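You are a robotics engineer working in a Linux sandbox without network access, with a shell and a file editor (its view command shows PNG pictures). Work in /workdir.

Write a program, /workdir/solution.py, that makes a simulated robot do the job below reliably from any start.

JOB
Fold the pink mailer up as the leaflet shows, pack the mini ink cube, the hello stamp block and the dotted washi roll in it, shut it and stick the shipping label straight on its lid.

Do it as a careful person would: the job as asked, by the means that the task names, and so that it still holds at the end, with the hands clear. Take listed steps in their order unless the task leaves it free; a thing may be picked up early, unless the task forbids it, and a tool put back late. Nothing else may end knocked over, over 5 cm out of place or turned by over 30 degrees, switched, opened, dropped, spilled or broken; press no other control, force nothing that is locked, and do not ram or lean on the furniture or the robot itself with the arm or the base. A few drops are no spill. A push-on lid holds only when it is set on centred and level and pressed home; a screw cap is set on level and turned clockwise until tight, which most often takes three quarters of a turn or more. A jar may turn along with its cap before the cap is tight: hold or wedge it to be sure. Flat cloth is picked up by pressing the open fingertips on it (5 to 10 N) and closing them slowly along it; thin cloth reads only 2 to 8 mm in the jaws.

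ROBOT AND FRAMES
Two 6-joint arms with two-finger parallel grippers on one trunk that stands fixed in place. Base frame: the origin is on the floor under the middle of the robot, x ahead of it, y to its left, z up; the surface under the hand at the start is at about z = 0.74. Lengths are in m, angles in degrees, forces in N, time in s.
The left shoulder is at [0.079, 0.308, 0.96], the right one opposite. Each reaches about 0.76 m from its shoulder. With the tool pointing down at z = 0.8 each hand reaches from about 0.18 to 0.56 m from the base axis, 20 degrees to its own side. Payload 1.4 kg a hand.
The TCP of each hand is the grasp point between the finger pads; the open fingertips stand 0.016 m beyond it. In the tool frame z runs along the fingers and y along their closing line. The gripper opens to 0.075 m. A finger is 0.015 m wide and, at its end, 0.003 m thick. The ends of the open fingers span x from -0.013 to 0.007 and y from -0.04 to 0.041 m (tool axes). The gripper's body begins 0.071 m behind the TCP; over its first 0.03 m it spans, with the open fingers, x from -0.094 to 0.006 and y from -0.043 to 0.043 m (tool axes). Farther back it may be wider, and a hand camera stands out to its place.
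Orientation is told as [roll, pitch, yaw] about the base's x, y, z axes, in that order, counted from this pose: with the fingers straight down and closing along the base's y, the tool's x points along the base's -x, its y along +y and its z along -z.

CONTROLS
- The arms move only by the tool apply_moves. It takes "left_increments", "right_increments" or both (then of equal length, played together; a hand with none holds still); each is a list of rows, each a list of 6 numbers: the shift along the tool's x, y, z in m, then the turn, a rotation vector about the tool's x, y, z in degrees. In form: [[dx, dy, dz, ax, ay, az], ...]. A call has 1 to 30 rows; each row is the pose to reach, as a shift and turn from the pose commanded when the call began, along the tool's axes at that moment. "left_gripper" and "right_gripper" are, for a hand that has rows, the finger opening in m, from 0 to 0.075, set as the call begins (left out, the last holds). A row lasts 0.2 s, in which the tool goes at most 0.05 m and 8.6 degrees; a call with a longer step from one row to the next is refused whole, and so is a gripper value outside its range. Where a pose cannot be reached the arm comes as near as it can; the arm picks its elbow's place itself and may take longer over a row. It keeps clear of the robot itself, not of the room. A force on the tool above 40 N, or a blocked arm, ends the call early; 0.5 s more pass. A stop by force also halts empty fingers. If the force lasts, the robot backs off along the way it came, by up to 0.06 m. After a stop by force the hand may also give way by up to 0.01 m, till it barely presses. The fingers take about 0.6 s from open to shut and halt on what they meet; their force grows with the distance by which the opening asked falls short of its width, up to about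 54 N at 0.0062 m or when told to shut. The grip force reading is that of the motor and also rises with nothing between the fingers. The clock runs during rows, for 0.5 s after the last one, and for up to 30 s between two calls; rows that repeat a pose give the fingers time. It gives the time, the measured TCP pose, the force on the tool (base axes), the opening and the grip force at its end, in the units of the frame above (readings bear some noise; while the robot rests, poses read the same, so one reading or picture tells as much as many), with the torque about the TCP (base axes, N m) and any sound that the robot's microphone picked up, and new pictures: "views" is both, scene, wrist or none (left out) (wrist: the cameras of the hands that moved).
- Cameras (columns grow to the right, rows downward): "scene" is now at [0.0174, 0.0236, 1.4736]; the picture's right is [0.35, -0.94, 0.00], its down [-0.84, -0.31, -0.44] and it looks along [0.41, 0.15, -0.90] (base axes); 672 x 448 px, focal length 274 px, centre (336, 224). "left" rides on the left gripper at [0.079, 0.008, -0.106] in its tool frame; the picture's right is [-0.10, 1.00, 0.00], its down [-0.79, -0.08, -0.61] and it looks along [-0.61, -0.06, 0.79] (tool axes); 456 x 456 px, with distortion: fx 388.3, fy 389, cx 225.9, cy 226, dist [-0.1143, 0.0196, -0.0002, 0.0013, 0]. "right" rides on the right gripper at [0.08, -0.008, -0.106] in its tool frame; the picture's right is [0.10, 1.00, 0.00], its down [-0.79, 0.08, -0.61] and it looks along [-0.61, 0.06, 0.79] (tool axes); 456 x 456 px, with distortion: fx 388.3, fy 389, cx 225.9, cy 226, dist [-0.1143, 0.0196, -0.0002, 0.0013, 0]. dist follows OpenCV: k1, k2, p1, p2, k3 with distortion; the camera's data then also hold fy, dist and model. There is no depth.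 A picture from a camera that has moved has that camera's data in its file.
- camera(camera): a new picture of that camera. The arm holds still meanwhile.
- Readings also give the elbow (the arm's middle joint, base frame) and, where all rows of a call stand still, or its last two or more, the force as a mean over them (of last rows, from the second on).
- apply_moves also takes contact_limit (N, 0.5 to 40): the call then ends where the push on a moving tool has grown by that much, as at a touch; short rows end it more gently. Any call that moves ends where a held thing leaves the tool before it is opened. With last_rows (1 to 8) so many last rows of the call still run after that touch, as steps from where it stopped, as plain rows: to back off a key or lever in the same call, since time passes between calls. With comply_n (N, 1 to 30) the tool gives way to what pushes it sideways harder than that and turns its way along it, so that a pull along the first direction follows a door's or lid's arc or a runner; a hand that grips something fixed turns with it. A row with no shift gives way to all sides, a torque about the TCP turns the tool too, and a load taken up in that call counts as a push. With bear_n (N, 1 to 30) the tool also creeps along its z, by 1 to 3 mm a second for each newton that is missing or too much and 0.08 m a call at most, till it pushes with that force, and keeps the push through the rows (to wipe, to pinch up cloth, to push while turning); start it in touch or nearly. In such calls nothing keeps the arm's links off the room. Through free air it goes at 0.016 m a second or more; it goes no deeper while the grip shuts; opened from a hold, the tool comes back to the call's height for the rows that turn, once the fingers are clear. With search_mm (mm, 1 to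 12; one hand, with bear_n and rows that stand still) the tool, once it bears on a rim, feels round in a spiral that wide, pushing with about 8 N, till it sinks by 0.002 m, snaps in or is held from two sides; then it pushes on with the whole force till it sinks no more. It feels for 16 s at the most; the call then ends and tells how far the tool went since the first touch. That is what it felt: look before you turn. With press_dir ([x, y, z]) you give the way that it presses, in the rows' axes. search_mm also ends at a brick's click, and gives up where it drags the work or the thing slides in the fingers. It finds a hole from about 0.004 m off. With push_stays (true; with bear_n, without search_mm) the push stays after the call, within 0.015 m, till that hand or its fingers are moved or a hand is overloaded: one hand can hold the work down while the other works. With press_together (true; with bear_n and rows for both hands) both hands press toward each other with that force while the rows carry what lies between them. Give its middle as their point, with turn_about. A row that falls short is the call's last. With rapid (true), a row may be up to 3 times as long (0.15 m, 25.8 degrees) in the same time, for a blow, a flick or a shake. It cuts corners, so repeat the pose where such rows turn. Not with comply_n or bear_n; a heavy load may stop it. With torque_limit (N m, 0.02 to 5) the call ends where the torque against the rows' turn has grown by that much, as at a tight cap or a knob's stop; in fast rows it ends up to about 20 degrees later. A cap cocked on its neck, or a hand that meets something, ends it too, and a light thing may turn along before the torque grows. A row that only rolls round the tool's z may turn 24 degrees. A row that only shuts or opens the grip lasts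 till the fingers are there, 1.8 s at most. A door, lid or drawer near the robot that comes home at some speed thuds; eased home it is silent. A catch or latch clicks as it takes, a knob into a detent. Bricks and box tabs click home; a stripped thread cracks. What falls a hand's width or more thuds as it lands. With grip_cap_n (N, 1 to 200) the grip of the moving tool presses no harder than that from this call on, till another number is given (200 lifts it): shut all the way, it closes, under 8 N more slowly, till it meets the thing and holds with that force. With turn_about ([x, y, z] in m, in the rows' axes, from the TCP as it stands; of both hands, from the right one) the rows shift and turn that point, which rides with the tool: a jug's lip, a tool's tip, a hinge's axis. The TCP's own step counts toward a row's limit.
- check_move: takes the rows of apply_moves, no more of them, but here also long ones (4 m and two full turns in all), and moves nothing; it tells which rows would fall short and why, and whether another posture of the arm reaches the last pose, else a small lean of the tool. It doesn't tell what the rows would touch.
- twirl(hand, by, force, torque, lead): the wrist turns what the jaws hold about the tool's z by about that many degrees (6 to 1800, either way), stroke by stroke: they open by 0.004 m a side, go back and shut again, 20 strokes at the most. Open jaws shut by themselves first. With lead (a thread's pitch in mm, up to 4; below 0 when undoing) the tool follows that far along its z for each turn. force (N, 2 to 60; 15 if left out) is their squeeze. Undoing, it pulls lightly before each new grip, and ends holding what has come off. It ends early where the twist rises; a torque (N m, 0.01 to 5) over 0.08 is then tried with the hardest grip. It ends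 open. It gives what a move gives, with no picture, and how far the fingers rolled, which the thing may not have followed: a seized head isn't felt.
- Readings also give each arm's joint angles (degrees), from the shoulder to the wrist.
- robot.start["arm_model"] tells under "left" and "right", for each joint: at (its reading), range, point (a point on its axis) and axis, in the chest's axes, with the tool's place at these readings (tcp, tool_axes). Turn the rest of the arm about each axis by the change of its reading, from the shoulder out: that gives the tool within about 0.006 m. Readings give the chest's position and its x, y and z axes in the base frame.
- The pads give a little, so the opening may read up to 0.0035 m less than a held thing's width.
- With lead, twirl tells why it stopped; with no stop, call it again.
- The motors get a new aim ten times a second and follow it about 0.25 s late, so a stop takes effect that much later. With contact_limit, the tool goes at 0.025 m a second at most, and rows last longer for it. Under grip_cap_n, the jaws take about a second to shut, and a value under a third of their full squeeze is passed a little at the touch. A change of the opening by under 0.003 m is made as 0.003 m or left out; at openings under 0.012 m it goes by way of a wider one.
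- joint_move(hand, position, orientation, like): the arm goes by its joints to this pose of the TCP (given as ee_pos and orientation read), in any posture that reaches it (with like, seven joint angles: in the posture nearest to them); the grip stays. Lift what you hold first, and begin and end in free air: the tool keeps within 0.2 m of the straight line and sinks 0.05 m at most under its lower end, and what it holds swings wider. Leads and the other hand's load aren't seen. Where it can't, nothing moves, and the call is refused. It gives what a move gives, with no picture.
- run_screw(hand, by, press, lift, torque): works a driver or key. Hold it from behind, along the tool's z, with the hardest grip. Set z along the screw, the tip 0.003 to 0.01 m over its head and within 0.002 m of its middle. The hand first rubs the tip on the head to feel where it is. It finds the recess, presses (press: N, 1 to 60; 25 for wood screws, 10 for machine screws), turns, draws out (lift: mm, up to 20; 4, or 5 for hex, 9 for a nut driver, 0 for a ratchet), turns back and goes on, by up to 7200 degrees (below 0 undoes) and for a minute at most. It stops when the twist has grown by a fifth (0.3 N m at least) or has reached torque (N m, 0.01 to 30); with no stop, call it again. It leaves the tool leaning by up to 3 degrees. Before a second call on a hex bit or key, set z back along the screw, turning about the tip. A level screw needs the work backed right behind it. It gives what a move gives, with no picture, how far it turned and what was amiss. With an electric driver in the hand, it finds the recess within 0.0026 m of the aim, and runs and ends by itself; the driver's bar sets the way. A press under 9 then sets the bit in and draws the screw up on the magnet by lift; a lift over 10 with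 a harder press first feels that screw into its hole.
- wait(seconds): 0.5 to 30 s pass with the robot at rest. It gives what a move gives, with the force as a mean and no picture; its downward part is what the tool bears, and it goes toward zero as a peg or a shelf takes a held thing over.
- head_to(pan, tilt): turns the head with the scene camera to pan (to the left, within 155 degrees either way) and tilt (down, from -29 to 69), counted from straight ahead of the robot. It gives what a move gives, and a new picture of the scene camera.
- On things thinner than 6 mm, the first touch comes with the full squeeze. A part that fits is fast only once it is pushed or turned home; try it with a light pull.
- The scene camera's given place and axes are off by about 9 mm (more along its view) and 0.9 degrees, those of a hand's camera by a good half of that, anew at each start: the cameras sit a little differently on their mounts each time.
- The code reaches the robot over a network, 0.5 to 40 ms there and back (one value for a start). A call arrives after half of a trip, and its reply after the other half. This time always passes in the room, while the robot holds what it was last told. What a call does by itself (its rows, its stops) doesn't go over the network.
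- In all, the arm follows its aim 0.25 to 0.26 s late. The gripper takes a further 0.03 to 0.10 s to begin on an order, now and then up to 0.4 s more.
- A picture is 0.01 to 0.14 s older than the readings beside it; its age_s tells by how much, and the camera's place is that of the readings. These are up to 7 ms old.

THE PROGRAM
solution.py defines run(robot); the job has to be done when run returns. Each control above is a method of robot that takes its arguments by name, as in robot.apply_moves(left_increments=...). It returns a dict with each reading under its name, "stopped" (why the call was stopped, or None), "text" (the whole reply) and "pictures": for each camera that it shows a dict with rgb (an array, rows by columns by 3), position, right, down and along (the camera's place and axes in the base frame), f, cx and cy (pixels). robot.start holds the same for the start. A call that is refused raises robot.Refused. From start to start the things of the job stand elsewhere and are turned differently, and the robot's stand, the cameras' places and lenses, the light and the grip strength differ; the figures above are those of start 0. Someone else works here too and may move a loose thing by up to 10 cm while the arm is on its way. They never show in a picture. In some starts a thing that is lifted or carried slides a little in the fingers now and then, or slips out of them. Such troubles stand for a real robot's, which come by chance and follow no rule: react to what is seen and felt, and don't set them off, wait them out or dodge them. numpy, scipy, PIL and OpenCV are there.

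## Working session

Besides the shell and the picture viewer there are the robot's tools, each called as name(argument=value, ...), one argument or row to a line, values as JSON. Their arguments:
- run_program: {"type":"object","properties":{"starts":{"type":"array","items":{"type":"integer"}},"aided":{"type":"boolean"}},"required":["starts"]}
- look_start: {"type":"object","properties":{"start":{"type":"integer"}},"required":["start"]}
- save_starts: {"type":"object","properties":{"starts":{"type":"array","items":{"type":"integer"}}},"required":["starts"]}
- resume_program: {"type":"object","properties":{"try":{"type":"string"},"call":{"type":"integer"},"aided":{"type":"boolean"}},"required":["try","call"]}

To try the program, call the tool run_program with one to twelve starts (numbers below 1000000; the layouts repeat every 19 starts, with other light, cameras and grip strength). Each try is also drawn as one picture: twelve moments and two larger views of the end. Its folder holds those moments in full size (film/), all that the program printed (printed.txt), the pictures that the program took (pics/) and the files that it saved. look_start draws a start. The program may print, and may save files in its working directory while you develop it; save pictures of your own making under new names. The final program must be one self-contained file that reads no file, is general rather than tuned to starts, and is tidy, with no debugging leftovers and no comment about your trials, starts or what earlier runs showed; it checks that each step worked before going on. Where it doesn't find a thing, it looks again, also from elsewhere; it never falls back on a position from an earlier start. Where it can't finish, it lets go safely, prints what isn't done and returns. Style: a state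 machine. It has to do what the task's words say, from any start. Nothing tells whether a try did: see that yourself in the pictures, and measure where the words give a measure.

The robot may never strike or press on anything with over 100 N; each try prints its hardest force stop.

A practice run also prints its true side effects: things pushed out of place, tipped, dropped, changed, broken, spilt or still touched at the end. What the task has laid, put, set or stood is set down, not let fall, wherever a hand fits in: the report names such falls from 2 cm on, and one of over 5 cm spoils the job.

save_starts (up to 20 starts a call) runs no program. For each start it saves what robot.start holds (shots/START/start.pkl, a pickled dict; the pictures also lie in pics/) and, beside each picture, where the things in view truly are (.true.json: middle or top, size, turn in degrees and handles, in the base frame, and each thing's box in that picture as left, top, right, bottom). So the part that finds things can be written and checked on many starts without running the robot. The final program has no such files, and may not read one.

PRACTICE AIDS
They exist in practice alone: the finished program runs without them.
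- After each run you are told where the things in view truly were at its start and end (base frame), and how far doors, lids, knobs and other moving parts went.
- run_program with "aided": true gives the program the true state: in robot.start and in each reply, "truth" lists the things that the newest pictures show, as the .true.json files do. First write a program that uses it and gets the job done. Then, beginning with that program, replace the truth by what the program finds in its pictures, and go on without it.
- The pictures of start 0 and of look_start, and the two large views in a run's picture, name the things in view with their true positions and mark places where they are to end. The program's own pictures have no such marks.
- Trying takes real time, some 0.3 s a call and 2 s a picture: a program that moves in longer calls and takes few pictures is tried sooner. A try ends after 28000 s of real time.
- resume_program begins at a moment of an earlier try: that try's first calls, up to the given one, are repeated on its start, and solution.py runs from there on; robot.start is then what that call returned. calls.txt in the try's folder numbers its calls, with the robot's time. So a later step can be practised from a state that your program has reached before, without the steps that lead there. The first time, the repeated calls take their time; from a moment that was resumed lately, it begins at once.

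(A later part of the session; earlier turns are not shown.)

```bash
cd /workdir && cat src/55_hand.py
```

```text
# ---------------------------------------------------------------------------------------------
# Keeping clear of the room

FEEDER = ((-16, 106), (-60, 60), (0, 74))  # in the label's frame
LEAFLET_FOOT, LEAFLET_SLOPE = 235.0, 0.535  # it leans back behind the mat
PARKED = {hand: stance((270, 450 * SIDE[hand], 200), 180) for hand in HANDS}


class Room:
    """Where things are, and whether an arm can go among them."""

    def __init__(self, body):
        self.body, self.tracker = body, body.tracker
        self.mat = None
        self.load = None  # the hand that holds an item, the item, and the pose in which it was taken
        self.label = Thing("shipping label", "white", (75, 50, 75), 180, ground=["black"])
        self.items = [Item("washi roll", "purple", (41, 41, 17), 15, (23, 6), 45),
                      Item("ink cube", "teal", (42, 42, 18), 90, (-20, 28), 26),
                      Item("stamp block", "tan", (52, 34, 19), 180, (-15, -33), 28)]
        self.fixed = skin([lattice(*BASE_PLATE)], 20)

    def furnish(self):
        """Takes note of the leaflet and whatever else stands behind the mat, and of the label's feeder."""
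        lumps = [lattice(*BASE_PLATE), place(self.mat, lattice((280, 282), (-520, 520), (0, 110))),
                 place(self.mat, [(LEAFLET_FOOT + LEAFLET_SLOPE * (z + 9) + x, y, z)
                                  for x, y, z in lattice((0, 2), (-215, 215), (0, 258))])]
        if self.label.pose is not None:
            lumps.append(place(self.label.pose, lattice(*FEEDER)))
        self.fixed = skin(lumps, 16)

    def other_arm(self, hand):
        other = OTHER[hand]
        return skin(arm_lumps(other, self.body.chain(other, self.body.joints(other)), self.body.gap(other))[:-3], 20)

    def obstacles(self, hand, but=None):
        """Points on everything except one thing and the hand's own arm."""
        things = [thing.points() for thing in (*self.items, self.label) if thing.pose is not None and thing is not but]
        return np.vstack([self.fixed, card_points(self.tracker.panels()), self.other_arm(hand), *things])

    def room_at(self, hand, joints, gap, points, enough=-np.inf):
        """The least clearance over a list of joint angles; the search ends once it is not enough."""
        least = np.inf
        for q in joints:
            least = min(least, clearance(hand, self.body.chain(hand, q), gap, points))
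            if least < enough:
                break
        return least

    def allows(self, hand, poses, gap, points, margin=5.0):
        """Whether the hand reaches the poses and keeps a margin from the points there."""
        if min(solve_arm(hand, pose)[1] for pose in poses) < 0:
            return False
        joints, spare = zip(*(self.body.joints_for(hand, pose) for pose in poses))
        return min(spare) > 4 and self.room_at(hand, joints, gap, points, margin) >= margin

    def travel(self, hand, pose, gap):
        """Takes a free hand to a pose by the first of several ways that keeps clear of everything."""
        start, points = self.body.goal(hand), self.obstacles(hand)
        ways = [[start, pose]]
        for rise, aside in ((20, 0), (60, 0), (20, 60), (60, 60), (110, 0), (110, 70), (40, 140), (110, 140), (180, 70)):
            shifts = [vec(0, aside * SIDE[hand], max(start[2, 3], pose[2, 3]) + rise - end[2, 3]) for end in (start, pose)]
            first, last = shifted(start, shifts[0]), shifted(pose, shifts[1])
            ways += [[start, last, pose], [start, first, pose], [start, first, last, pose]]
        ways += [[start, shifted(start, 50 * EZ), PARKED[hand], shifted(pose, vec(0, aside * SIDE[hand], 70)), pose]
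                 for aside in (0, 70)]
        ends = [self.body.joints_for(hand, end)[0] for end in (start, pose)]
        wanted, best, chosen = min(14.0, self.room_at(hand, ends, gap, points)) - 2, -np.inf, None
        for way in ways:
            joints, spare = zip(*(self.body.joints_for(hand, stop) for stop in way))
            if min(spare[1:]) >= 1 and best < wanted:
                path = np.vstack([np.linspace(a, b, int(np.abs((a - b) * (2, 2, 2, 1, 1, 0.7)).max() / 4) + 3)[1:]
                                  for a, b in zip(joints, joints[1:])])
                room = self.room_at(hand, path, gap, points, best)
                if room > best:
                    best, chosen = room, way
        require(best > min(wanted, 4) - 3, f"the {hand} hand finds no free way")
        for stop in chosen[1:]:
            self.body.swing({hand: stop}, {hand: gap})

    def vantage(self, hand, target, camera_side, lean, towards, distance):
        """Brings a hand's camera to look at a point, if there is room for that. Returns the picture or None."""
        rotation = stance(target, SIDE[hand] * camera_side, (lean, SIDE[hand] * towards))
        pose = rotation @ frame(-place(CAMERA_MOUNT[hand], distance * EZ))
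        if not self.allows(hand, [pose], OPEN, self.obstacles(hand), 24):
            return None
        self.travel(hand, pose, OPEN)
        return self.body.view(hand)

    def sees(self, thing, view):
        if view is None or not thing.find(view, self.tracker.robot_mask(view), self.mat):
            return False
        if PANELS["floor"].covers(place(inverse(self.tracker.box), [thing.pose[:3, 3]]))[0]:
            thing.find(view, self.tracker.robot_mask(view), self.mat, CARD)
        return True

    def search(self, thing):
        """Finds a thing with the scene camera, or else by looking over the mat with the hands' cameras."""
        view = self.body.view("scene")
        if self.sees(thing, view):
            return
        for hand in HANDS:
            self.travel(hand, PARKED[hand], OPEN)
        view = self.body.view("scene")
        if self.sees(thing, view):
            return
        spots = place(self.mat, lattice((-130, 10, 150), (-320, -160, 0, 160, 320), [thing.height]))
        hidden = view.read(cv2.blur(1 - view.tinted("green") - view.tinted("pink"), (45, 45)), spots)
        for spot in spots[np.argsort(-hidden)]:
            hand = "left" if spot[1] > 0 else "right"
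            home = SIDE[hand] * atan2(*(SHOULDER[hand] - spot)[1::-1])
            views = (self.vantage(hand, spot, home + side, -18, home + side, 270) for side in (0, -90, 60))
            if self.sees(thing, next((view for view in views if view), None)):
                return
        raise Trouble(f"the {thing.name} is nowhere to be seen")

    def look(self, hands=HANDS, bent=None):
        """Fits the mailer to new pictures. bent gives the likely angles of the creases that were just worked."""
        tracker = self.tracker
        views = [self.body.view(name) for name in (*hands, "scene")]
        tracker.loosen(4, 2.5)
        for crease, angle in (bent or {}).items():
            tracker.expect(crease, angle, 6)
        state, cover = tracker.state, tracker.cover
        for lost in (False, True):
            tracker.state, tracker.cover = state.copy(), cover.copy()
            if lost:
                tracker.aim(views[-1])
                tracker.find_box(views[-1], plan_of(tracker.box), 130, 180 if tracker.angles["back"] < 45 else 60)
            for crease in bent or {}:
                tracker.find_angle(views, crease)
            if lost or tracker.misfit(views[-1]) < 0.08:
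                tracker.update(views)
                if tracker.agreement() > 0.6:
                    return views
        tracker.state, tracker.cover = state, cover
        raise Trouble("the mailer does not look as expected")


class Hand:
    """A hand at work on the mailer. Poses and pushes are told in the mailer's frame as for the left hand;
    the right hand mirrors them."""

    def __init__(self, name, room):
        self.name, self.room, self.body, self.tracker = name, room, room.body, room.tracker
        self.mirror = np.diag([1.0, SIDE[name], 1.0, 1.0])
        self.holds = None

    def axes(self):
        return (self.tracker.box @ self.mirror)[:3, :3]

    def world(self, pose):
        return self.tracker.box @ self.mirror @ pose @ self.mirror

    def local(self, pose):
        return self.mirror @ inverse(self.tracker.box) @ pose @ self.mirror

    def here(self):
        return self.local(self.body.goal(self.name))

    def miss(self):
        """By how much the fingertips are off where they were sent."""
        return (self.local(self.body.pose(self.name)) - self.here())[:3, 3]

    def gap(self):
        return self.body.gap(self.name)

    def angle(self, crease):
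        return self.tracker.angles[f"{self.name} {crease}"]

    def room_at(self, pose):
        """How clear of its limits and of the other arm the shut hand is in a pose."""
        q, spare = self.body.joints_for(self.name, self.world(pose))
        return min(2 * spare, self.room.room_at(self.name, [q], 0, self.room.other_arm(self.name)))

    def travel(self, pose, gap=0):
        self.let_go()
        self.room.travel(self.name, self.world(pose), gap)

    def approach(self, pose, gap=0):
        """Goes to a pose near the mailer and looks from there; follows if the mailer has been moved."""
        for _ in range(3):
            self.travel(pose, gap)
            self.room.look([self.name])
            if apart(self.here(), pose)[0] < 8:
                return
        raise Trouble("the mailer does not stay in its place")

    def go(self, *poses, push=(0, 0, 0), **options):
        self.body.move(self.name, *map(self.world, poses), push=np.array(push, float) @ self.axes().T, **options)

    def by(self, *shift, **options):
        self.go(shifted(self.here(), vec(*shift)), **options)

    def stroke(self, poses, pushes, speed=60.0, **options):
        """Goes through poses, each with its own push."""
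        last, was = self.here(), self.body.arms[self.name].push @ self.axes()
        rows, forces = [], []
        for pose, push in zip(poses, np.array(pushes, float)):
            steps = in_steps({self.name: [last, pose]}, speed * ROW_TIME, 6)[self.name]
            rows += steps
            forces += list(np.linspace(was, push, len(steps) + 1)[1:])
            last, was = pose, push
        self.go(*rows, push=forces, speed=1.5 * speed, **options)

    def settle(self):
        self.body.settle(self.name)

    def pinch(self, force):
        self.body.grip(self.name, 0, grip_cap_n=force)

    def dwell(self, seconds):
        self.body.note(self.body.robot.wait(seconds=seconds))

    def let_go(self):
        """Ends a hold and lifts the hand off."""
        if self.holds:
            pinching, self.holds = self.holds == "pinch", None
            self.go(self.here())
            if pinching:
                self.go(self.here(), gap=30, grip_cap_n=200)
            self.by(0, 0, 45 if pinching else 20)
            self.body.arms[self.name].in_step = False

    def back_off(self):
        """Draws the hand out from wherever a failed step has left it."""
        self.let_go()
        self.go(self.local(self.body.pose(self.name)))
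        if norm(card_points(self.tracker.panels()) - self.body.pose(self.name)[:3, 3]).min() < 25:
            self.go(self.here() @ frame(-45 * EZ), speed=40)
        self.body.arms[self.name].in_step = False

    def stand_by(self):
        """Waits beside the mailer, with the camera on it."""
        self.travel(stance((0, 225, 125), 90, (20, 90)), OPEN)
```

```bash
cd /workdir && cat src/58_strokes.py
```

```text
# ---------------------------------------------------------------------------------------------
# Holding the mailer still

def hold_floor(hand):
    press_on(hand, "floor", stance((0, 42, CARD), 90, (35, 90), at=(6, 0, 0)), 56, 24)


def hold_side_wall(hand):
    press_on(hand, "side wall", stance((-10, 110, CARD), 100, (36, 100), at=(6, 0, 0)), 40, 26)


def hold_side_flap(hand):
    press_on(hand, "side flap", stance((-12, 172, CARD), 125, (38, 125), at=(6, 0, 0)), 30, 18)


def hold_wall_top(hand):
    press_on(hand, "wall top", stance((10, 79, 56.5), 190, (31, 90)), 0, 12, inward=0.15)


def hold_label(hand):
    spot = (LABEL_PLACE + 25 * EX) * (1, SIDE[hand.name], 1)
    poses = [stance(spot, camera_side, (lean, 90)) for camera_side in (90, 135, 180) for lean in (8, 15, 28, 40)]
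    press_on(hand, "label", max(poses, key=hand.room_at), 0, 14)


def press_on(hand, part, pose, gap, force, inward=0.0):
    if hand.holds != part:
        hand.approach(shifted(pose, 22 * EZ), gap)
        hand.go(shifted(pose, 8 * EZ), speed=40)
        hand.settle()
        hand.holds = part
        for push in (2, force):
            hand.go(pose, speed=20, push=-push * vec(0, inward, 1))
        require(norm(hand.miss()) < 12, f"the fingers do not stay on the {part}")


def on_front_wall(z):
    return stance((-HALF_DEPTH, 45, z), 90, (42, 90), at=(6, 0, 0))


def hold_front_wall(hand):
    if hand.holds != "pinch":
        hand.approach(on_front_wall(80), 34)
        hand.go(on_front_wall(33))
        hand.settle()
        pinch_wall(hand)


def pinch_wall(hand):
    hand.holds = "pinch"
    hand.pinch(30)
    require(0.5 < hand.gap() < 9, "the front wall is not in the fingers")
    hand.go(hand.here(), push=-14 * EZ)


# ---------------------------------------------------------------------------------------------
# Folding. A crease keeps a good half of its greatest bend, so most are bent well past their place.
# Card that lies flat is first raised by friction, with a fingertip pressed against its edge.

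def polar(angle):
    return vec(cos(angle), sin(angle))


def pry_lid(hand, force):
    """Raises the lid and the back wall a little by the tuck flap's side edge."""
    def pose(angle, out=0, up=0):
        point = (HALF_DEPTH + 163 * cos(angle), 67.4 + out, 163 * sin(angle) + up)
        return stance(point, 180, (max(25, angle), 180), (6, 90), at=(6, 30, 0))

    def push(angle, inward, onward):
        return -onward * sin(angle), -inward, onward * cos(angle)

    hand.approach(pose(0, 8, 20), 60)
    hand.go(pose(0, 7, 1), speed=40)
    hand.go(pose(0, 3), speed=20, push=push(0, 1, -2.5))
    hand.go(pose(0), push=push(0, force, -2.5))
    up, down = range(4, 49, 4), range(44, 19, -4)
    hand.go(*map(pose, up), push=[push(angle, force, 1) for angle in up])
    hand.dwell(1.5)
    hand.go(*map(pose, down), pose(20, 10), push=[push(angle, force * (angle - 20) / 28, 0) for angle in down])
    hand.go(pose(20, 20, 40))


def behind_lid(angle, radius=168, y=52, off=0):
    lean, depth, towards = between(angle, (8, 56, 9, 117), (22, 56, 9, 130), (35, 56, 8, 128), (60, 55, 5, 102),
                                   (85, 54, 1, 88), (125, 40, 0, 86))
    return stance(on("lid", (HALF_DEPTH + radius, y, -depth - off), back=angle), 180, (lean, towards), at=(6, 0, 0))


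def get_behind_lid(hand):
    """Slips the shut fingers under the raised tuck flap. Returns the back wall's angle that they are at."""
    angle = max(8.0, hand.tracker.angles["back"] - 8)
    hand.approach(shifted(behind_lid(angle), vec(0, 32, 6)))
    hand.go(shifted(behind_lid(angle), 22 * EY), behind_lid(angle))
    return angle


def swing_lid(hand, top):
    """Swings the back wall up to an angle and lets it spring back."""
    start = get_behind_lid(hand)
    hand.go(*map(behind_lid, np.linspace(start, top, 10)), speed=70)
    hand.go(*map(behind_lid, np.linspace(top, max(start, top / 3), 6)), speed=90)
    hand.by(0, 35, 10)


def bend_back_wall_over(hand, top, force):
    def near_crease(angle):
        return behind_lid(angle, 44, 40, max(0, 140 - angle) / 2)

    hand.go(*map(behind_lid, np.linspace(get_behind_lid(hand), 135, 12)), speed=70)
    hand.go(near_crease(135))
    hand.go(near_crease(top), speed=20, push=(-0.4 * force * sin(top), 0, force * cos(top)))
    hand.dwell(8)
    hand.go(*map(near_crease, range(140, 109, -10)))
    hand.by(16, 0, 0)
    hand.by(0, 110, 0)


def bend_far(hand, pose, push, start, end, way_in):
    """Leads a small panel from one angle to another, holds it there and lets it spring back."""
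    hand.approach(shifted(pose(start - 20), way_in))
    hand.go(shifted(pose(start - 20), 18 * EY), pose(start - 20))
    angles = np.linspace(start - 10, end, int((end - start) / 10) + 2)
    hand.go(*map(pose, angles), push=[push(angle) for angle in angles])
    hand.dwell(8)
    hand.go(*map(pose, range(140, 9, -10)), shifted(pose(0), way_in), speed=80)


def tuck_back_ear(hand, end):
    back = hand.tracker.angles["back"]

    def pose(ear):
        lean, towards, height, sag = between(
            ear, (0, 42, 83, 10, 0), (22, 48, 84, 10, 0), (45, 50, 85, 12, 0), (68, 55, 90, 17, 0), (85, 60, 102, 22, 0),
            (92, 54, 135, 27, 0), (105, 45, 155, 27, 0), (130, 45, 164, 26, 6), (160, 45, 173, 25, 8))
        point = on("left back ear", (HALF_DEPTH + height, EAR_HINGE + 38, -6), back=back - sag, left_back_ear=ear)
        return stance(point, 170, (lean, towards))

    bend_far(hand, pose, lambda ear: (*(-1.2 * polar(ear)), 0), hand.angle("back ear"), end, (0, 35, 30))


def tuck_front_ear(hand, end):
    def pose(ear):
        camera_side, lean, towards, height = between(
            ear, (-20, 98, 36, 108, 12), (60, 106, 42, 110, 12), (85, 108, 43, 104, 14), (120, 94, 46, 90, 16),
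            (160, 88, 50, 76, 20))
        point = (-HALF_DEPTH - height, EAR_HINGE + 38, -3 - 4 * abs(sin(ear)))
        return stance(on("left front ear", point, front=89, left_front_ear=ear), camera_side, (lean, towards))

    bend_far(hand, pose, lambda ear: (*(1.2 * polar(-ear)), 0), hand.angle("front ear") - 2, end, (0, 25, 40))


def fold_wing(hand):
    def pose(wing):
        lean, towards = between(wing, (0, 52, 82), (50, 56, 84), (90, 58, 105), (120, 58, 135), (160, 58, 165))
        sway = 6 * cos(wing) * np.clip(wing / 15, 0, 1)
        point = on("left wing", (LID_HINGE + 47, WING_HINGE + 37, -6), back=90, lid=sway, left_wing=wing)
        return stance(point, 170, (lean, towards))

    bend_far(hand, pose, lambda wing: (*(-2.2 * (wing > 0) * polar(wing)), 0), hand.angle("wing") - 5, 160, (-5, 40, 10))


def at_flat_ear(angle, radius=47, up=0, tilt=-2):
    return stance((-72, EAR_HINGE + radius * cos(angle), radius * sin(angle) + up), 180, (tilt, 90), at=(0, -1.8, 0))


def pry_front_ear(hand, force):
    hand.approach(at_flat_ear(0, 56, 30))
    hand.go(at_flat_ear(0, 55, 10))
    hand.go(at_flat_ear(0, 54, 1), speed=40)
    hand.go(at_flat_ear(0, 50), speed=20, push=(0, -1, -2.5))
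    hand.go(at_flat_ear(0), push=(0, -force, -2.5))
    angles = range(10, 71, 10)
    pushes = [(0, *(0.5 * polar(a + 90) - np.interp(a, (30, 70), (force, 2)) * polar(a))) for a in angles]
    hand.stroke(map(at_flat_ear, angles), pushes, 42)
    hand.go(at_flat_ear(60, 60), at_flat_ear(30, 62))


def stand_front_ear(hand):
    hand.go(*(at_flat_ear(*spot, tilt=15) for spot in ((5, 52), (5, 42), (25, 34))),
            *(at_flat_ear(angle, 32, tilt=10) for angle in range(45, 151, 15)), push=(0, -0.5, 0))
    hand.dwell(8)
    hand.go(*(at_flat_ear(angle, 32, tilt=10) for angle in range(135, 59, -15)))
    hand.by(0, 5, 35)


def lift_front_wall(hand):
    """Bends the front wall up, using its standing ear as a handle."""
    def pose(front, up=0):
        point = on("left front ear", (-82, 120, CARD / 2), front=front, left_front_ear=90)
        return stance(point + up * EZ, 180, (front / 4, 0), at=(0, 0, -6))

    start = hand.tracker.angles["front"]
    hand.approach(pose(start, 30), 34)
    hand.go(pose(start))
    hand.settle()
    hand.holds = "pinch"
    hand.pinch(6)
    angles = np.linspace(start + 3, 92, 18)
    hand.stroke(map(pose, angles), [5 * vec(sin(angle + 42), 0, cos(angle + 42)) for angle in angles], 30)
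    hand.dwell(3)
    hand.stroke(map(pose, (82, 72, 62)), np.zeros((3, 3)), 40)
    hand.let_go()


def raise_front_wall(hand):
    """Pushes the half raised front wall upright with one finger and takes hold of it."""
    def pose(front):
        x, y, z = on("front", (-104.3, 45, 0), front=front)
        return stance((x, y, max(z - 20, 6)), 90, (42, 90), at=(6, -28, 0))

    angles = np.linspace(hand.tracker.angles["front"], 90, 8)
    hand.approach(shifted(pose(angles[0]), vec(-9, 0, 45)), 56)
    hand.go(shifted(pose(angles[0]), vec(-9, 0, 0)))
    hand.stroke(map(pose, angles), [(3, 0, 2 * cos(angle)) for angle in angles], 40)
    hand.go(shifted(on_front_wall(22), vec(16, 0, 9)), gap=32, push=(2, 0, 0), speed=25)
    hand.go(shifted(on_front_wall(22), vec(4, 0, 8)), gap=10, speed=25)
    hand.go(on_front_wall(22), speed=30)
    pinch_wall(hand)


def on_side_flap(outer, top, inner, reach):
    """y and z of a point on the back of the side flap's last panel."""
    return (vec(HALF_WIDTH, CARD / 2) + WALL * polar(outer) + (INNER_HINGE - TOP_HINGE) * polar(outer + top)
            + reach * polar(outer + top + inner) + 1.8 * polar(outer + top + inner - 90))


def at_side_flap(spot, tilt=-2, gap=0):
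    """The fingertip that is nearer the middle at (y, z)."""
    lean = np.interp(spot[0], (120, 165), (22, 0))
    return stance((-28, *spot), 180, (lean, 180), (tilt, 90), at=(6, -gap / 2 - 1, 0))


def curl_side_flap(hand, force):
    """Raises the side flap's end, after easing its creases out of the way they lay."""
    def seat(push):
        hand.go(at_side_flap((202, 4)), at_side_flap((200, 1)), speed=50)
        hand.go(at_side_flap((196, 0.5)), speed=20, push=(0, -1, -2.5))
        hand.go(at_side_flap((195, 0.5)), push=(0, -push, -2.5))

    def pose(angle, radius=57):
        return at_side_flap(vec(138, 0.3) + radius * polar(angle))

    hand.approach(at_side_flap((204, 40)))
    hand.go(at_side_flap((204, 10)))
    seat(force - 1)
    hand.go(pose(13), speed=20, push=(0, 1 - force, 0))
    hand.go(*[pose(13, 58)] * 5, pose(13, 64), push=[(0, -push, 0) for push in (2, 1.3, 0.8, 0.4, 0, 0)])
    seat(force)
    angles = range(5, 76, 5)
    pushes = [(0, *(0.5 * polar(min(a, 42) + 90) - np.interp(a, (30, 60, 75), (force + 1, 4, 2.5)) * polar(min(a, 42))))
              for a in angles]
    hand.stroke(map(pose, angles), pushes)
    hand.go(at_side_flap((175, 45)), at_side_flap((202, 40)))


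def raise_side_wall(hand):
    """Stands the outer wall up and brings the rest of the flap over its top."""
    hand.travel(at_side_flap((202, 40)))
    hand.go(at_side_flap((200, 12), 6))
    for gap, stages in ((0, ((0, 30, 5), (0, 38, 8), (3, 42, 10), (10, 48, 11), (20, 50, 11), (30, 50, 11), (40, 52, 11))),
                        (16, ((50, 54, 12),)), (33, ((60, 58, 12),)), (50, ((70, 62, 13), (78, 66, 13)))):
        poses, pushes = [], []
        for outer, top, inner in stages:
            tilt, slope = np.interp(outer, (0, 10, 40, 78), (6, 10, 10, 25)), outer + top + inner
            tip, edge = on_side_flap(outer, top, inner, 31), on_side_flap(outer, top, inner, 52)
            poses.append(at_side_flap(tip if slope > 101 - tilt else edge - 21 * polar(101 - tilt), tilt, gap))
            lever = (tip if slope > 91 else edge) - (HALF_WIDTH, CARD / 2)
            pushes.append((0, *force_for(lever, lever - WALL * polar(outer), (80, 65))))
        hand.stroke(poses, pushes, 45, gap=gap)


def force_for(first_lever, second_lever, moments):
    """The force in a plane that has given moments about two creases."""
    return np.linalg.solve([(-lever[1], lever[0]) for lever in (first_lever, second_lever)], moments)


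def regain_side_wall(hand):
    """Stands up a side wall that has sprung open again, with the outer finger."""
    def pose(outer, out=0):
        spot = vec(HALF_WIDTH, 0) + 46 * polar(outer) + (2 + out) * polar(outer - 90)
        return stance((-28, *spot), 180, (22, 180), (40 - outer / 5, 90), at=(6, 28, 0))

    hand.approach(shifted(pose(45, 8), 45 * EZ), 56)
    hand.go(pose(45, 8), *map(pose, range(48, 89, 8)), speed=40, push=(0, -1.5, 0))


def roll_side_wall(hand):
    """The outer finger stands the outer wall right up, and only then the inner one leads the rest down over the ears."""
    hand.body.clicked = False
    for top, inner, gap, reach, tilt, *push in (
            (62, 12, 40, 31, 28, -2, -0.5), (76, 16, 40, 31, 20, -1.2, -2), (80, 35, 36, 31, 10, -0.3, -3),
            (85, 52, 34, 33, 1, 0.5, -3), (90, 62, 30, 36, -2, 0.5, -2), (90, 70, 25, 37, -3, 0.5, -1),
            (90, 84, 15, 37, 0, 0.5, 1.5)):
        hand.go(at_side_flap(on_side_flap(89, top, inner, reach), tilt, gap), push=(0, *push), gap=gap, grip_cap_n=35)
        require(hand.miss()[2] < 11, "the inner wall does not go down")


def click_side_wall(hand):
    """Squeezes the doubled wall, which brings its tab over the slot, and cants the fingers, which drags it down."""
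    def pose(tilt, depth):
        gap = 9 + depth * abs(sin(tilt))
        return at_side_flap((75, 55 - depth * cos(tilt) + gap * sin(tilt)), tilt, gap)

    hand.holds = "pinch"
    for depth, force in ((36, 9), (39, 14), (42, 5)):
        if not hand.body.clicked:
            for _ in range(3):
                hand.go(pose(1, depth), gap=17, push=(0, 1, 2))
                hand.pinch(35)
                if hand.gap() < 10.5:
                    break
            hand.go(*(pose(tilt, depth) for tilt in range(0, -12, -1)), push=(0, 0.5, -6), gap=0, grip_cap_n=force)
    hand.let_go()
    hand.by(0, 0, 20)


def press_side_wall(hand):
    press_on(hand, "wall top", stance((-5, 82, 57), 90, (7, 90), at=(6, 0, 0)), 24, 22)
    hand.let_go()


def fold_tuck_flap(hand):
    def pose(flap, out=0):
        bent = folded(np.eye(4), {"back": 90, "lid": -flap / 5.5, "flap": flap})["flap"]
        upright = folded(np.eye(4), {"back": 90})["flap"]
        return bent @ inverse(upright) @ stance((HALF_DEPTH, 46 + out, 168), 90, (50, 90), at=(6, 0, 0))

    start = max(0.0, hand.tracker.angles["flap"])
    hand.approach(pose(start, 55), 40)
    hand.go(pose(start))
    hand.settle()
    hand.holds = "pinch"
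    hand.pinch(25)
    hand.go(*map(pose, np.linspace(start, 83, 17)))
    hand.dwell(6)
    hand.go(*map(pose, range(80, 44, -5)))
    hand.go(hand.here(), gap=36)
    hand.holds = None
    hand.go(pose(45, 55))
    hand.body.arms[hand.name].in_step = False


def over_lid(point, lean, finger):
    return stance(point, 90, (28, 90), (lean, 180), at=(6, finger, 0))


def steer_lid(hand):
    """Brings the lid down with the fingers apart: one tip bends the flap in behind the front wall, the other
    bears on the lid."""
    poses, pushes, gap = [], [], 36
    for lid, flap, *moments in ((0, 48, 0, 0), (2, 55, 40, 20), (5, 65, 100, 60), (7, 80, 130, 105), (7, 98, 130, 120),
                                (15, 102, 170, 115), (25, 106, 180, 110), (35, 110, 190, 105), (45, 114, 200, 105),
                                (56, 115, 200, 105), (62, 115, 200, 105), (68, 113, 200, 105), (74, 108, 200, 95)):
        point = on("flap", (FLAP_HINGE + 27, 0, 0), back=90, lid=lid, flap=flap)
        poses.append(over_lid(point, np.interp(lid, (20, 60), (22, 38)), -gap / 2))
        hinges = [on("lid", (x, 0, CARD / 2), back=90, lid=lid) for x in (LID_HINGE, FLAP_HINGE)]
        forward, up = force_for(*((point - hinge)[::2] for hinge in hinges), moments)
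        pushes.append((forward, 0, up))
    hand.approach(shifted(poses[0], vec(0, 90, 25)), gap)
    hand.go(shifted(poses[0], vec(6, 0, 14)))
    hand.settle()
    hand.stroke(poses, pushes, 35)
    radius = norm(place(hand.here(), (6, gap / 2, 0)) - hinges[0])

    def on_lid(lid, finger):
        return over_lid(on("lid", (LID_HINGE + radius, 0, 0), back=90, lid=lid), 15, finger)

    hand.go(on_lid(76, gap / 2), push=-3 * EZ)
    hand.go(on_lid(76, 26), gap=52, push=-3 * EZ)
    for lid, force in ((83, 4), (90, 4), (90, 8), (90, 14)):
        hand.go(on_lid(lid, 26), push=-force * EZ, speed=30)
    hand.dwell(5)
    hand.go(hand.here())
    hand.by(0, 0, 40)
```

```bash
cd /workdir && cat src/50_motion.py src/35_things.py
```

```text
# ---------------------------------------------------------------------------------------------
# Moving the arms

JOINT_DRAG = vec(0.28, 0.68, 0.54, 0.36, 0.48, 0.38)  # degrees by which friction holds a joint back
JOINT_GIVE = np.degrees(1 / vec(80, 80, 80, 10, 10, 10))  # degrees per N m
ROW_TIME = 0.2


def in_steps(paths, shift, twist):
    """Splits the legs of equally long paths alike, so that no step is longer than given."""
    steps = {hand: [] for hand in paths}
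    for leg in range(len(next(iter(paths.values()))) - 1):
        spans = np.array([apart(poses[leg], poses[leg + 1]) for poses in paths.values()])
        count = max(1, int(np.ceil((spans / (shift, twist)).max() - 0.05)))
        for hand, poses in paths.items():
            steps[hand] += [blend(poses[leg], poses[leg + 1], (k + 1) / count) for k in range(count)]
    return steps


def shortfall(reply):
    for length, angle in re.findall(r"short by ([\d.]+) m and ([\d.]+) degrees", reply["text"]):
        if float(length) > 0.008 or float(angle) > 6:
            return "out of reach"
    return None


class Arm:
    """What one arm has been told."""

    def __init__(self, hand, reply):
        self.hand = hand
        self.goal = read_joints(reply, hand)
        self.command = read_pose(reply, hand)
        self.heading = np.zeros(6)
        self.trim = np.zeros(6)
        self.push = np.zeros(3)
        self.in_step = False

    def levers(self):
        chain = Chain(self.hand, self.goal)
        return chain.levers(chain.pose[:3, 3]) / 1000

    def give(self):
        """How far the joints are told to go beyond the goal for the sake of the push."""
        return self.levers() @ self.push * (JOINT_GIVE + JOINT_FLEX)


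class Body:
    """Moves the fingertips along true paths, allowing for the arms' errors, friction and give."""

    def __init__(self, robot, tracker):
        self.robot, self.tracker, self.reply = robot, tracker, robot.start
        self.arms = {hand: Arm(hand, self.reply) for hand in HANDS}
        self.clicked = False

    # -- readings

    def note(self, reply):
        self.reply = reply
        self.clicked |= "click" in str(reply.get("heard"))

    def chain(self, hand, q):
        return true_chain(hand, q, self.tracker.errors(hand), self.arms[hand].heading[0])

    def torques(self, hand):
        arm = self.arms[hand]
        return (arm.goal + arm.give() - read_joints(self.reply, hand)) / JOINT_GIVE

    def force(self, hand):
        """What the fingertips exert, told from how far the soft joints are held back."""
        levers = self.arms[hand].levers()
        return np.linalg.solve(levers.T * JOINT_GIVE @ levers, levers.T * JOINT_GIVE @ self.torques(hand))

    def joints(self, hand):
        return read_joints(self.reply, hand) - JOINT_FLEX * self.torques(hand)

    def pose(self, hand):
        """Where the hand is."""
        return self.chain(hand, self.joints(hand)).pose

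    def goal(self, hand):
        """Where the hand was last sent."""
        return true_chain(hand, self.arms[hand].goal, self.tracker.errors(hand)).pose

    def gap(self, hand):
        return 1000 * self.reply[hand + "_finger_gap"]

    def view(self, name):
        picture = self.robot.camera(camera=name)["pictures"][name]
        view = View(name, picture, {hand: self.joints(hand) for hand in HANDS},
                    {hand: self.arms[hand].heading[0] for hand in HANDS}, {hand: self.gap(hand) for hand in HANDS})
        self.tracker.aim(view)
        return view

    def joints_for(self, hand, pose):
        """The joint readings at which the hand truly has a pose, and their room to the limits."""
        asked, errors = pose, self.tracker.errors(hand)
        for _ in range(3):
            q, room = solve_arm(hand, asked)
            asked = Chain(hand, q).pose @ inverse(true_chain(hand, q, errors).pose) @ pose
        return solve_arm(hand, asked)

    # -- commands

    def command_for(self, hand, q, push):
        """The pose to ask for, so that the joints come to q and the fingertips exert push."""
        arm = self.arms[hand]
        heading = np.clip(arm.heading + (q - arm.goal) / 0.06, -1, 1)
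        arm.trim *= (1 - np.abs(heading - arm.heading) / 2) * np.exp(-np.abs(q - arm.goal) / 3)
        arm.goal, arm.heading, arm.push = q, heading, push
        lead = JOINT_DRAG * heading + arm.trim + arm.give()
        lead[0] += JOINT_PLAY[0] * heading[0]
        return Chain(hand, q + lead).pose

    def send(self, commands, grips=None, **options):
        """Plays lists of commanded poses, one a row. Card that slides in the fingers only interrupts them."""
        to_tcp = frame(-TIP_BEYOND_TCP * EZ)
        slips = 0
        while len(next(iter(commands.values()))):
            commands = in_steps({hand: [self.arms[hand].command] + poses for hand, poses in commands.items()}, 46, 8)
            arguments = dict(options)
            for hand, poses in commands.items():
                back = inverse(self.arms[hand].command @ to_tcp)
                steps = [back @ pose @ to_tcp for pose in poses[:30]]
                arguments[hand + "_increments"] = [[*(step[:3, 3] / 1000).tolist(), *rotvec_of(step[:3, :3]).tolist()]
                                                   for step in steps]
                if hand in (grips or {}):
                    arguments[hand + "_gripper"] = float(np.clip(grips[hand], 0, OPEN)) / 1000
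            try:
                self.note(self.robot.apply_moves(**arguments))
                problem = self.reply["stopped"] or shortfall(self.reply)
            except self.robot.Refused as refusal:
                problem = str(refusal)
            if problem and "left the tool" in problem and slips < 6:
                slips += 1
                done = int(re.search(r"row (\d+)", problem + " row 1").group(1)) - 1
                for hand, arm in self.arms.items():
                    commands.setdefault(hand, [arm.command] * len(poses))
                    arm.command = read_pose(self.reply, hand)
            elif problem:
                for hand in HANDS if self.reply["stopped"] else commands:
                    self.arms[hand] = Arm(hand, self.reply)
                raise Trouble(f"a move was cut short ({problem})")
            else:
                done = 30
                for hand, poses in commands.items():
                    self.arms[hand].command = poses[:30][-1]
            commands = {hand: poses[done:] for hand, poses in commands.items()}

    def play(self, joint_paths, pushes=None, grips=None, **options):
        """Plays joint paths together; a hand's push changes evenly to its new value."""
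        count = max(len(path) for path in joint_paths.values())
        commands = {}
        for hand, path in joint_paths.items():
            path = list(path) + [path[-1]] * (count - len(path))
            push = np.asarray((pushes or {}).get(hand, np.zeros(3)), float)
            if push.ndim == 1:
                old = self.arms[hand].push
                push = [old + (push - old) * min(1.0, (k + 1) / min(count, 2)) for k in range(count)]
            commands[hand] = [self.command_for(hand, q, push[min(k, len(push) - 1)]) for k, q in enumerate(path)]
        self.send(commands, grips, **options)

    def follow(self, paths, speed=60.0, pushes=None, grips=None, **options):
        """Leads the hands straight through their lists of poses, in step with each other."""
        legs = max(len(path) for path in paths.values())
        stops = {hand: [self.goal(hand)] + list(path) + [path[-1]] * (legs - len(path)) for hand, path in paths.items()}
        joint_paths = {hand: [] for hand in paths}
        for hand, poses in in_steps(stops, speed * ROW_TIME, min(6.0, speed / 8)).items():
            for pose in poses:
                q, room = self.joints_for(hand, pose)
                if room < 1:
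                    raise Trouble(f"the {hand} hand cannot reach {pose[:3, 3].round()}")
                joint_paths[hand].append(q)
        self.play(joint_paths, pushes, grips, **options)

    def move(self, hand, *poses, speed=60.0, push=(0, 0, 0), gap=None, **options):
        self.follow({hand: poses}, speed, {hand: push}, None if gap is None else {hand: gap}, **options)

    def grip(self, hand, gap, **options):
        """Sets the fingers' opening and waits for them."""
        self.send({hand: [self.arms[hand].command] * 2}, {hand: gap}, **options)

    def settle(self, *hands, within=0.7, tries=3):
        """Trims the command until the free hands are where they were sent."""
        for _ in range(tries):
            astray = [hand for hand in hands if apart(self.pose(hand), self.goal(hand))[0] > within]
            for hand in astray:
                arm = self.arms[hand]
                miss = arm.goal - read_joints(self.reply, hand)
                miss[0] += JOINT_PLAY[0] * arm.heading[0]
                turned_back = (miss * arm.heading < 0) & (np.abs(miss) > 0.08)
                arm.trim = np.where(turned_back, 0, arm.trim + miss)
                arm.heading = np.where(turned_back, np.sign(miss), arm.heading)
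            if astray:
                self.play({hand: [self.arms[hand].goal] for hand in astray})

    def get_in_step(self, hand):
        """Makes the commanded pose known again by naming it outright. Needs free air."""
        pose = read_pose(self.reply, hand)
        position = (place(pose, -TIP_BEYOND_TCP * EZ) + MAT_HEIGHT * EZ) / 1000
        try:
            self.note(self.robot.joint_move(hand=hand, position=position.tolist(), like=self.reply[hand + "_joint angles"],
                                            orientation=list(self.reply[hand + "_orientation"])))
        except self.robot.Refused:
            return
        self.arms[hand] = Arm(hand, self.reply)
        self.arms[hand].command, self.arms[hand].in_step = pose, True

    def swing(self, targets, grips=None, speed=130.0):
        """Takes free hands to poses by turning their joints evenly."""
        ends, count = {}, 1
        for hand, pose in targets.items():
            if not self.arms[hand].in_step:
                self.get_in_step(hand)
            ends[hand], room = self.joints_for(hand, pose)
            if room < 1:
                raise Trouble(f"the {hand} hand cannot reach {pose[:3, 3].round()}")
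            poses = [Chain(hand, q).pose for q in np.linspace(self.arms[hand].goal, ends[hand], 9)]
            spans = np.array([apart(a, b) for a, b in zip(poses, poses[1:])])
            count = max(count, int(np.ceil(8 * (spans / (speed * ROW_TIME, 6.5)).max())))
        shares = np.r_[np.arange(1, count), count - 0.4, count - 0.1, count] / count
        self.play({hand: self.arms[hand].goal + np.outer(shares, q - self.arms[hand].goal) for hand, q in ends.items()},
                  grips=grips)


# ---------------------------------------------------------------------------------------------
# The other things, and finding them

MAT = vec(210, 400)  # half its depth and width


def spread_out(points, plans):
    """The points of a thing for each (x, y, yaw) of it."""
    flat = np.outer(np.exp(1j * np.radians(plans[:, 2])), points[:, 0] + 1j * points[:, 1])
    heights = np.broadcast_to(points[:, 2], flat.shape)
    return np.stack([flat.real + plans[:, :1], flat.imag + plans[:, 1:2], heights], axis=-1)


def best_plan(score, guess, reach, shift, twist, angle):
    """The best (x, y, yaw) within reach and twist of a guess, in steps of shift and angle."""
    shifts = np.arange(-np.ceil(reach / shift), np.ceil(reach / shift) + 1) * shift
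    plans = guess + lattice(shifts, shifts, np.arange(-np.ceil(twist / angle), np.ceil(twist / angle) + 1) * angle)
    return plans[np.concatenate([score(part) for part in np.array_split(plans, len(plans) // 1000 + 1)]).argmax()]


def border(half, grow, height, count=12):
    """Points round a rectangle, each moved outward by grow."""
    run = np.linspace(-0.85, 0.85, count)
    return np.vstack([lattice(run * half[0], vec(1, -1) * (half[1] + grow), [height]),
                      lattice(vec(1, -1) * (half[0] + grow), run * half[1], [height])])


def find_mat(view, image):
    """The mat's pose, x away from the robot, from the evidence of green in a picture; or None."""
    ground = lattice(range(0, 800, 10), range(-700, 700, 10), [0])
    green = ground[view.read(image, ground) > 0.5]
    if len(green) < 500:
        return None
    guess, reach, twist = vec(*np.median(green, axis=0)), 200, 80
    for shift, angle in ((25, 5), (6, 1), (1.5, 0.3)):
        inner, outer = (np.vstack([border(MAT, sign * k * shift, 0, 20) for k in (1, 2)]) for sign in (-1, 1))
        guess = best_plan(lambda plans: np.minimum(view.read(image, spread_out(inner, plans)),
                                                   -view.read(image, spread_out(outer, plans))).sum(axis=1),
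                          guess, reach, shift, twist, angle)
        reach, twist = shift, angle
    return lying(*guess)


class Thing:
    """A thing with a flat top of one colour. Its pose lies under its middle, x along its length."""

    def __init__(self, name, tint, size, symmetry, ground=("green", "pink")):
        self.name, self.tint, self.symmetry, self.ground = name, tint, symmetry, ground
        self.half, self.height = vec(*size[:2]) / 2, size[2]
        self.radius = self.half[0] if symmetry < 90 else norm(self.half)
        self.pose = None

    def outline(self, grow, height):
        if self.symmetry >= 90:
            return border(self.half, grow, height)
        angles = np.arange(0, 360, 7.5)
        return np.c_[(self.radius + grow) * cos(angles), (self.radius + grow) * sin(angles), np.full(48, height)]

    def points(self):
        return place(self.pose, np.vstack([self.outline(grow, self.height - drop)[::2]
                                           for grow, drop in ((1, 0), (1, 10), (-10, 0))]))

    def spot(self, view, hidden, mat, level):
        """Roughly where on the mat the picture shows a patch of the thing's colour and size, or None."""
        xs, ys = (np.arange(-half - 10, half + 10, 2.0) for half in MAT)
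        points = place(mat, lattice(xs, ys, [level + self.height])).reshape(len(xs), len(ys), 3)
        tinted = view.read(view.tinted(self.tint) * (1 - hidden), points)
        near, wide = (cv2.GaussianBlur(tinted, (0, 0), self.half[1] / k, borderType=cv2.BORDER_CONSTANT) for k in (3, 1))
        ground, shown = (cv2.blur(view.read(image * (1.0 - hidden), points), (60, 60))
                         for image in (sum(map(view.tinted, self.ground)), 1.0))
        share = (near - wide) * np.clip(ground / (0.3 * shown + 0.01), 0, 1) ** 2
        moved = 0 if self.pose is None else norm(points[..., :2] - self.pose[:2, 3])
        best = (share / (1 + moved / 200)).argmax()
        return points.reshape(-1, 3)[best] if share.flat[best] > (0.25 if self.tint == "white" else 0.1) else None

    def find(self, view, hidden, mat, level=0.0):
        """Fits the outline of the thing's top to a picture. Tells whether it is there."""
        spot = self.spot(view, hidden, mat, level)
        if spot is None:
            return False
        red, green, _ = cv2.split(np.sqrt(view.colours(0.8)))
        pixel, shown = norm(spot - view.pose[:3, 3]) / view.focal[0], 1.0 - hidden

        def contrast(plans, width):
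            inner, outer = (spread_out(self.outline(sign * width, spot[2]), plans) for sign in (-1, 1))
            steps = [view.read(image, inner) - view.read(image, outer) for image in (red, green)]
            return np.tanh(np.hypot(*steps) / 5) * view.read(shown, inner) * view.read(shown, outer)

        plan, reach, twist = vec(*spot[:2], plan_of(mat)[2]), self.radius * 0.6, self.symmetry / 2
        for shift, angle in ((2.0, 5.0), (0.6, 1.5), (0.2, 0.4)):
            plan = best_plan(lambda plans: contrast(plans, max(shift, pixel)).sum(axis=1), plan, reach, shift, twist, angle)
            reach, twist = shift, angle
        found = (contrast(plan[None], 1.5 * max(1.0, pixel)) > 0.2).mean() > 0.6
        if found:
            self.pose = lying(*plan, level)
        return found


class Item(Thing):
    """A thing to pack, with its place in the mailer and the hand's lean that gets it there past the lid."""

    def __init__(self, name, tint, size, symmetry, berth, lean):
        super().__init__(name, tint, size, symmetry)
        self.berth, self.lean = frame((*berth, CARD)), lean

    def grasp(self, side, lean):
        """The hand's pose in the item's frame, across its width."""
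        return lying(0, 0, side) @ stance((3, 0, 3 + 6 * abs(sin(lean))), 180, (lean, 180))
```

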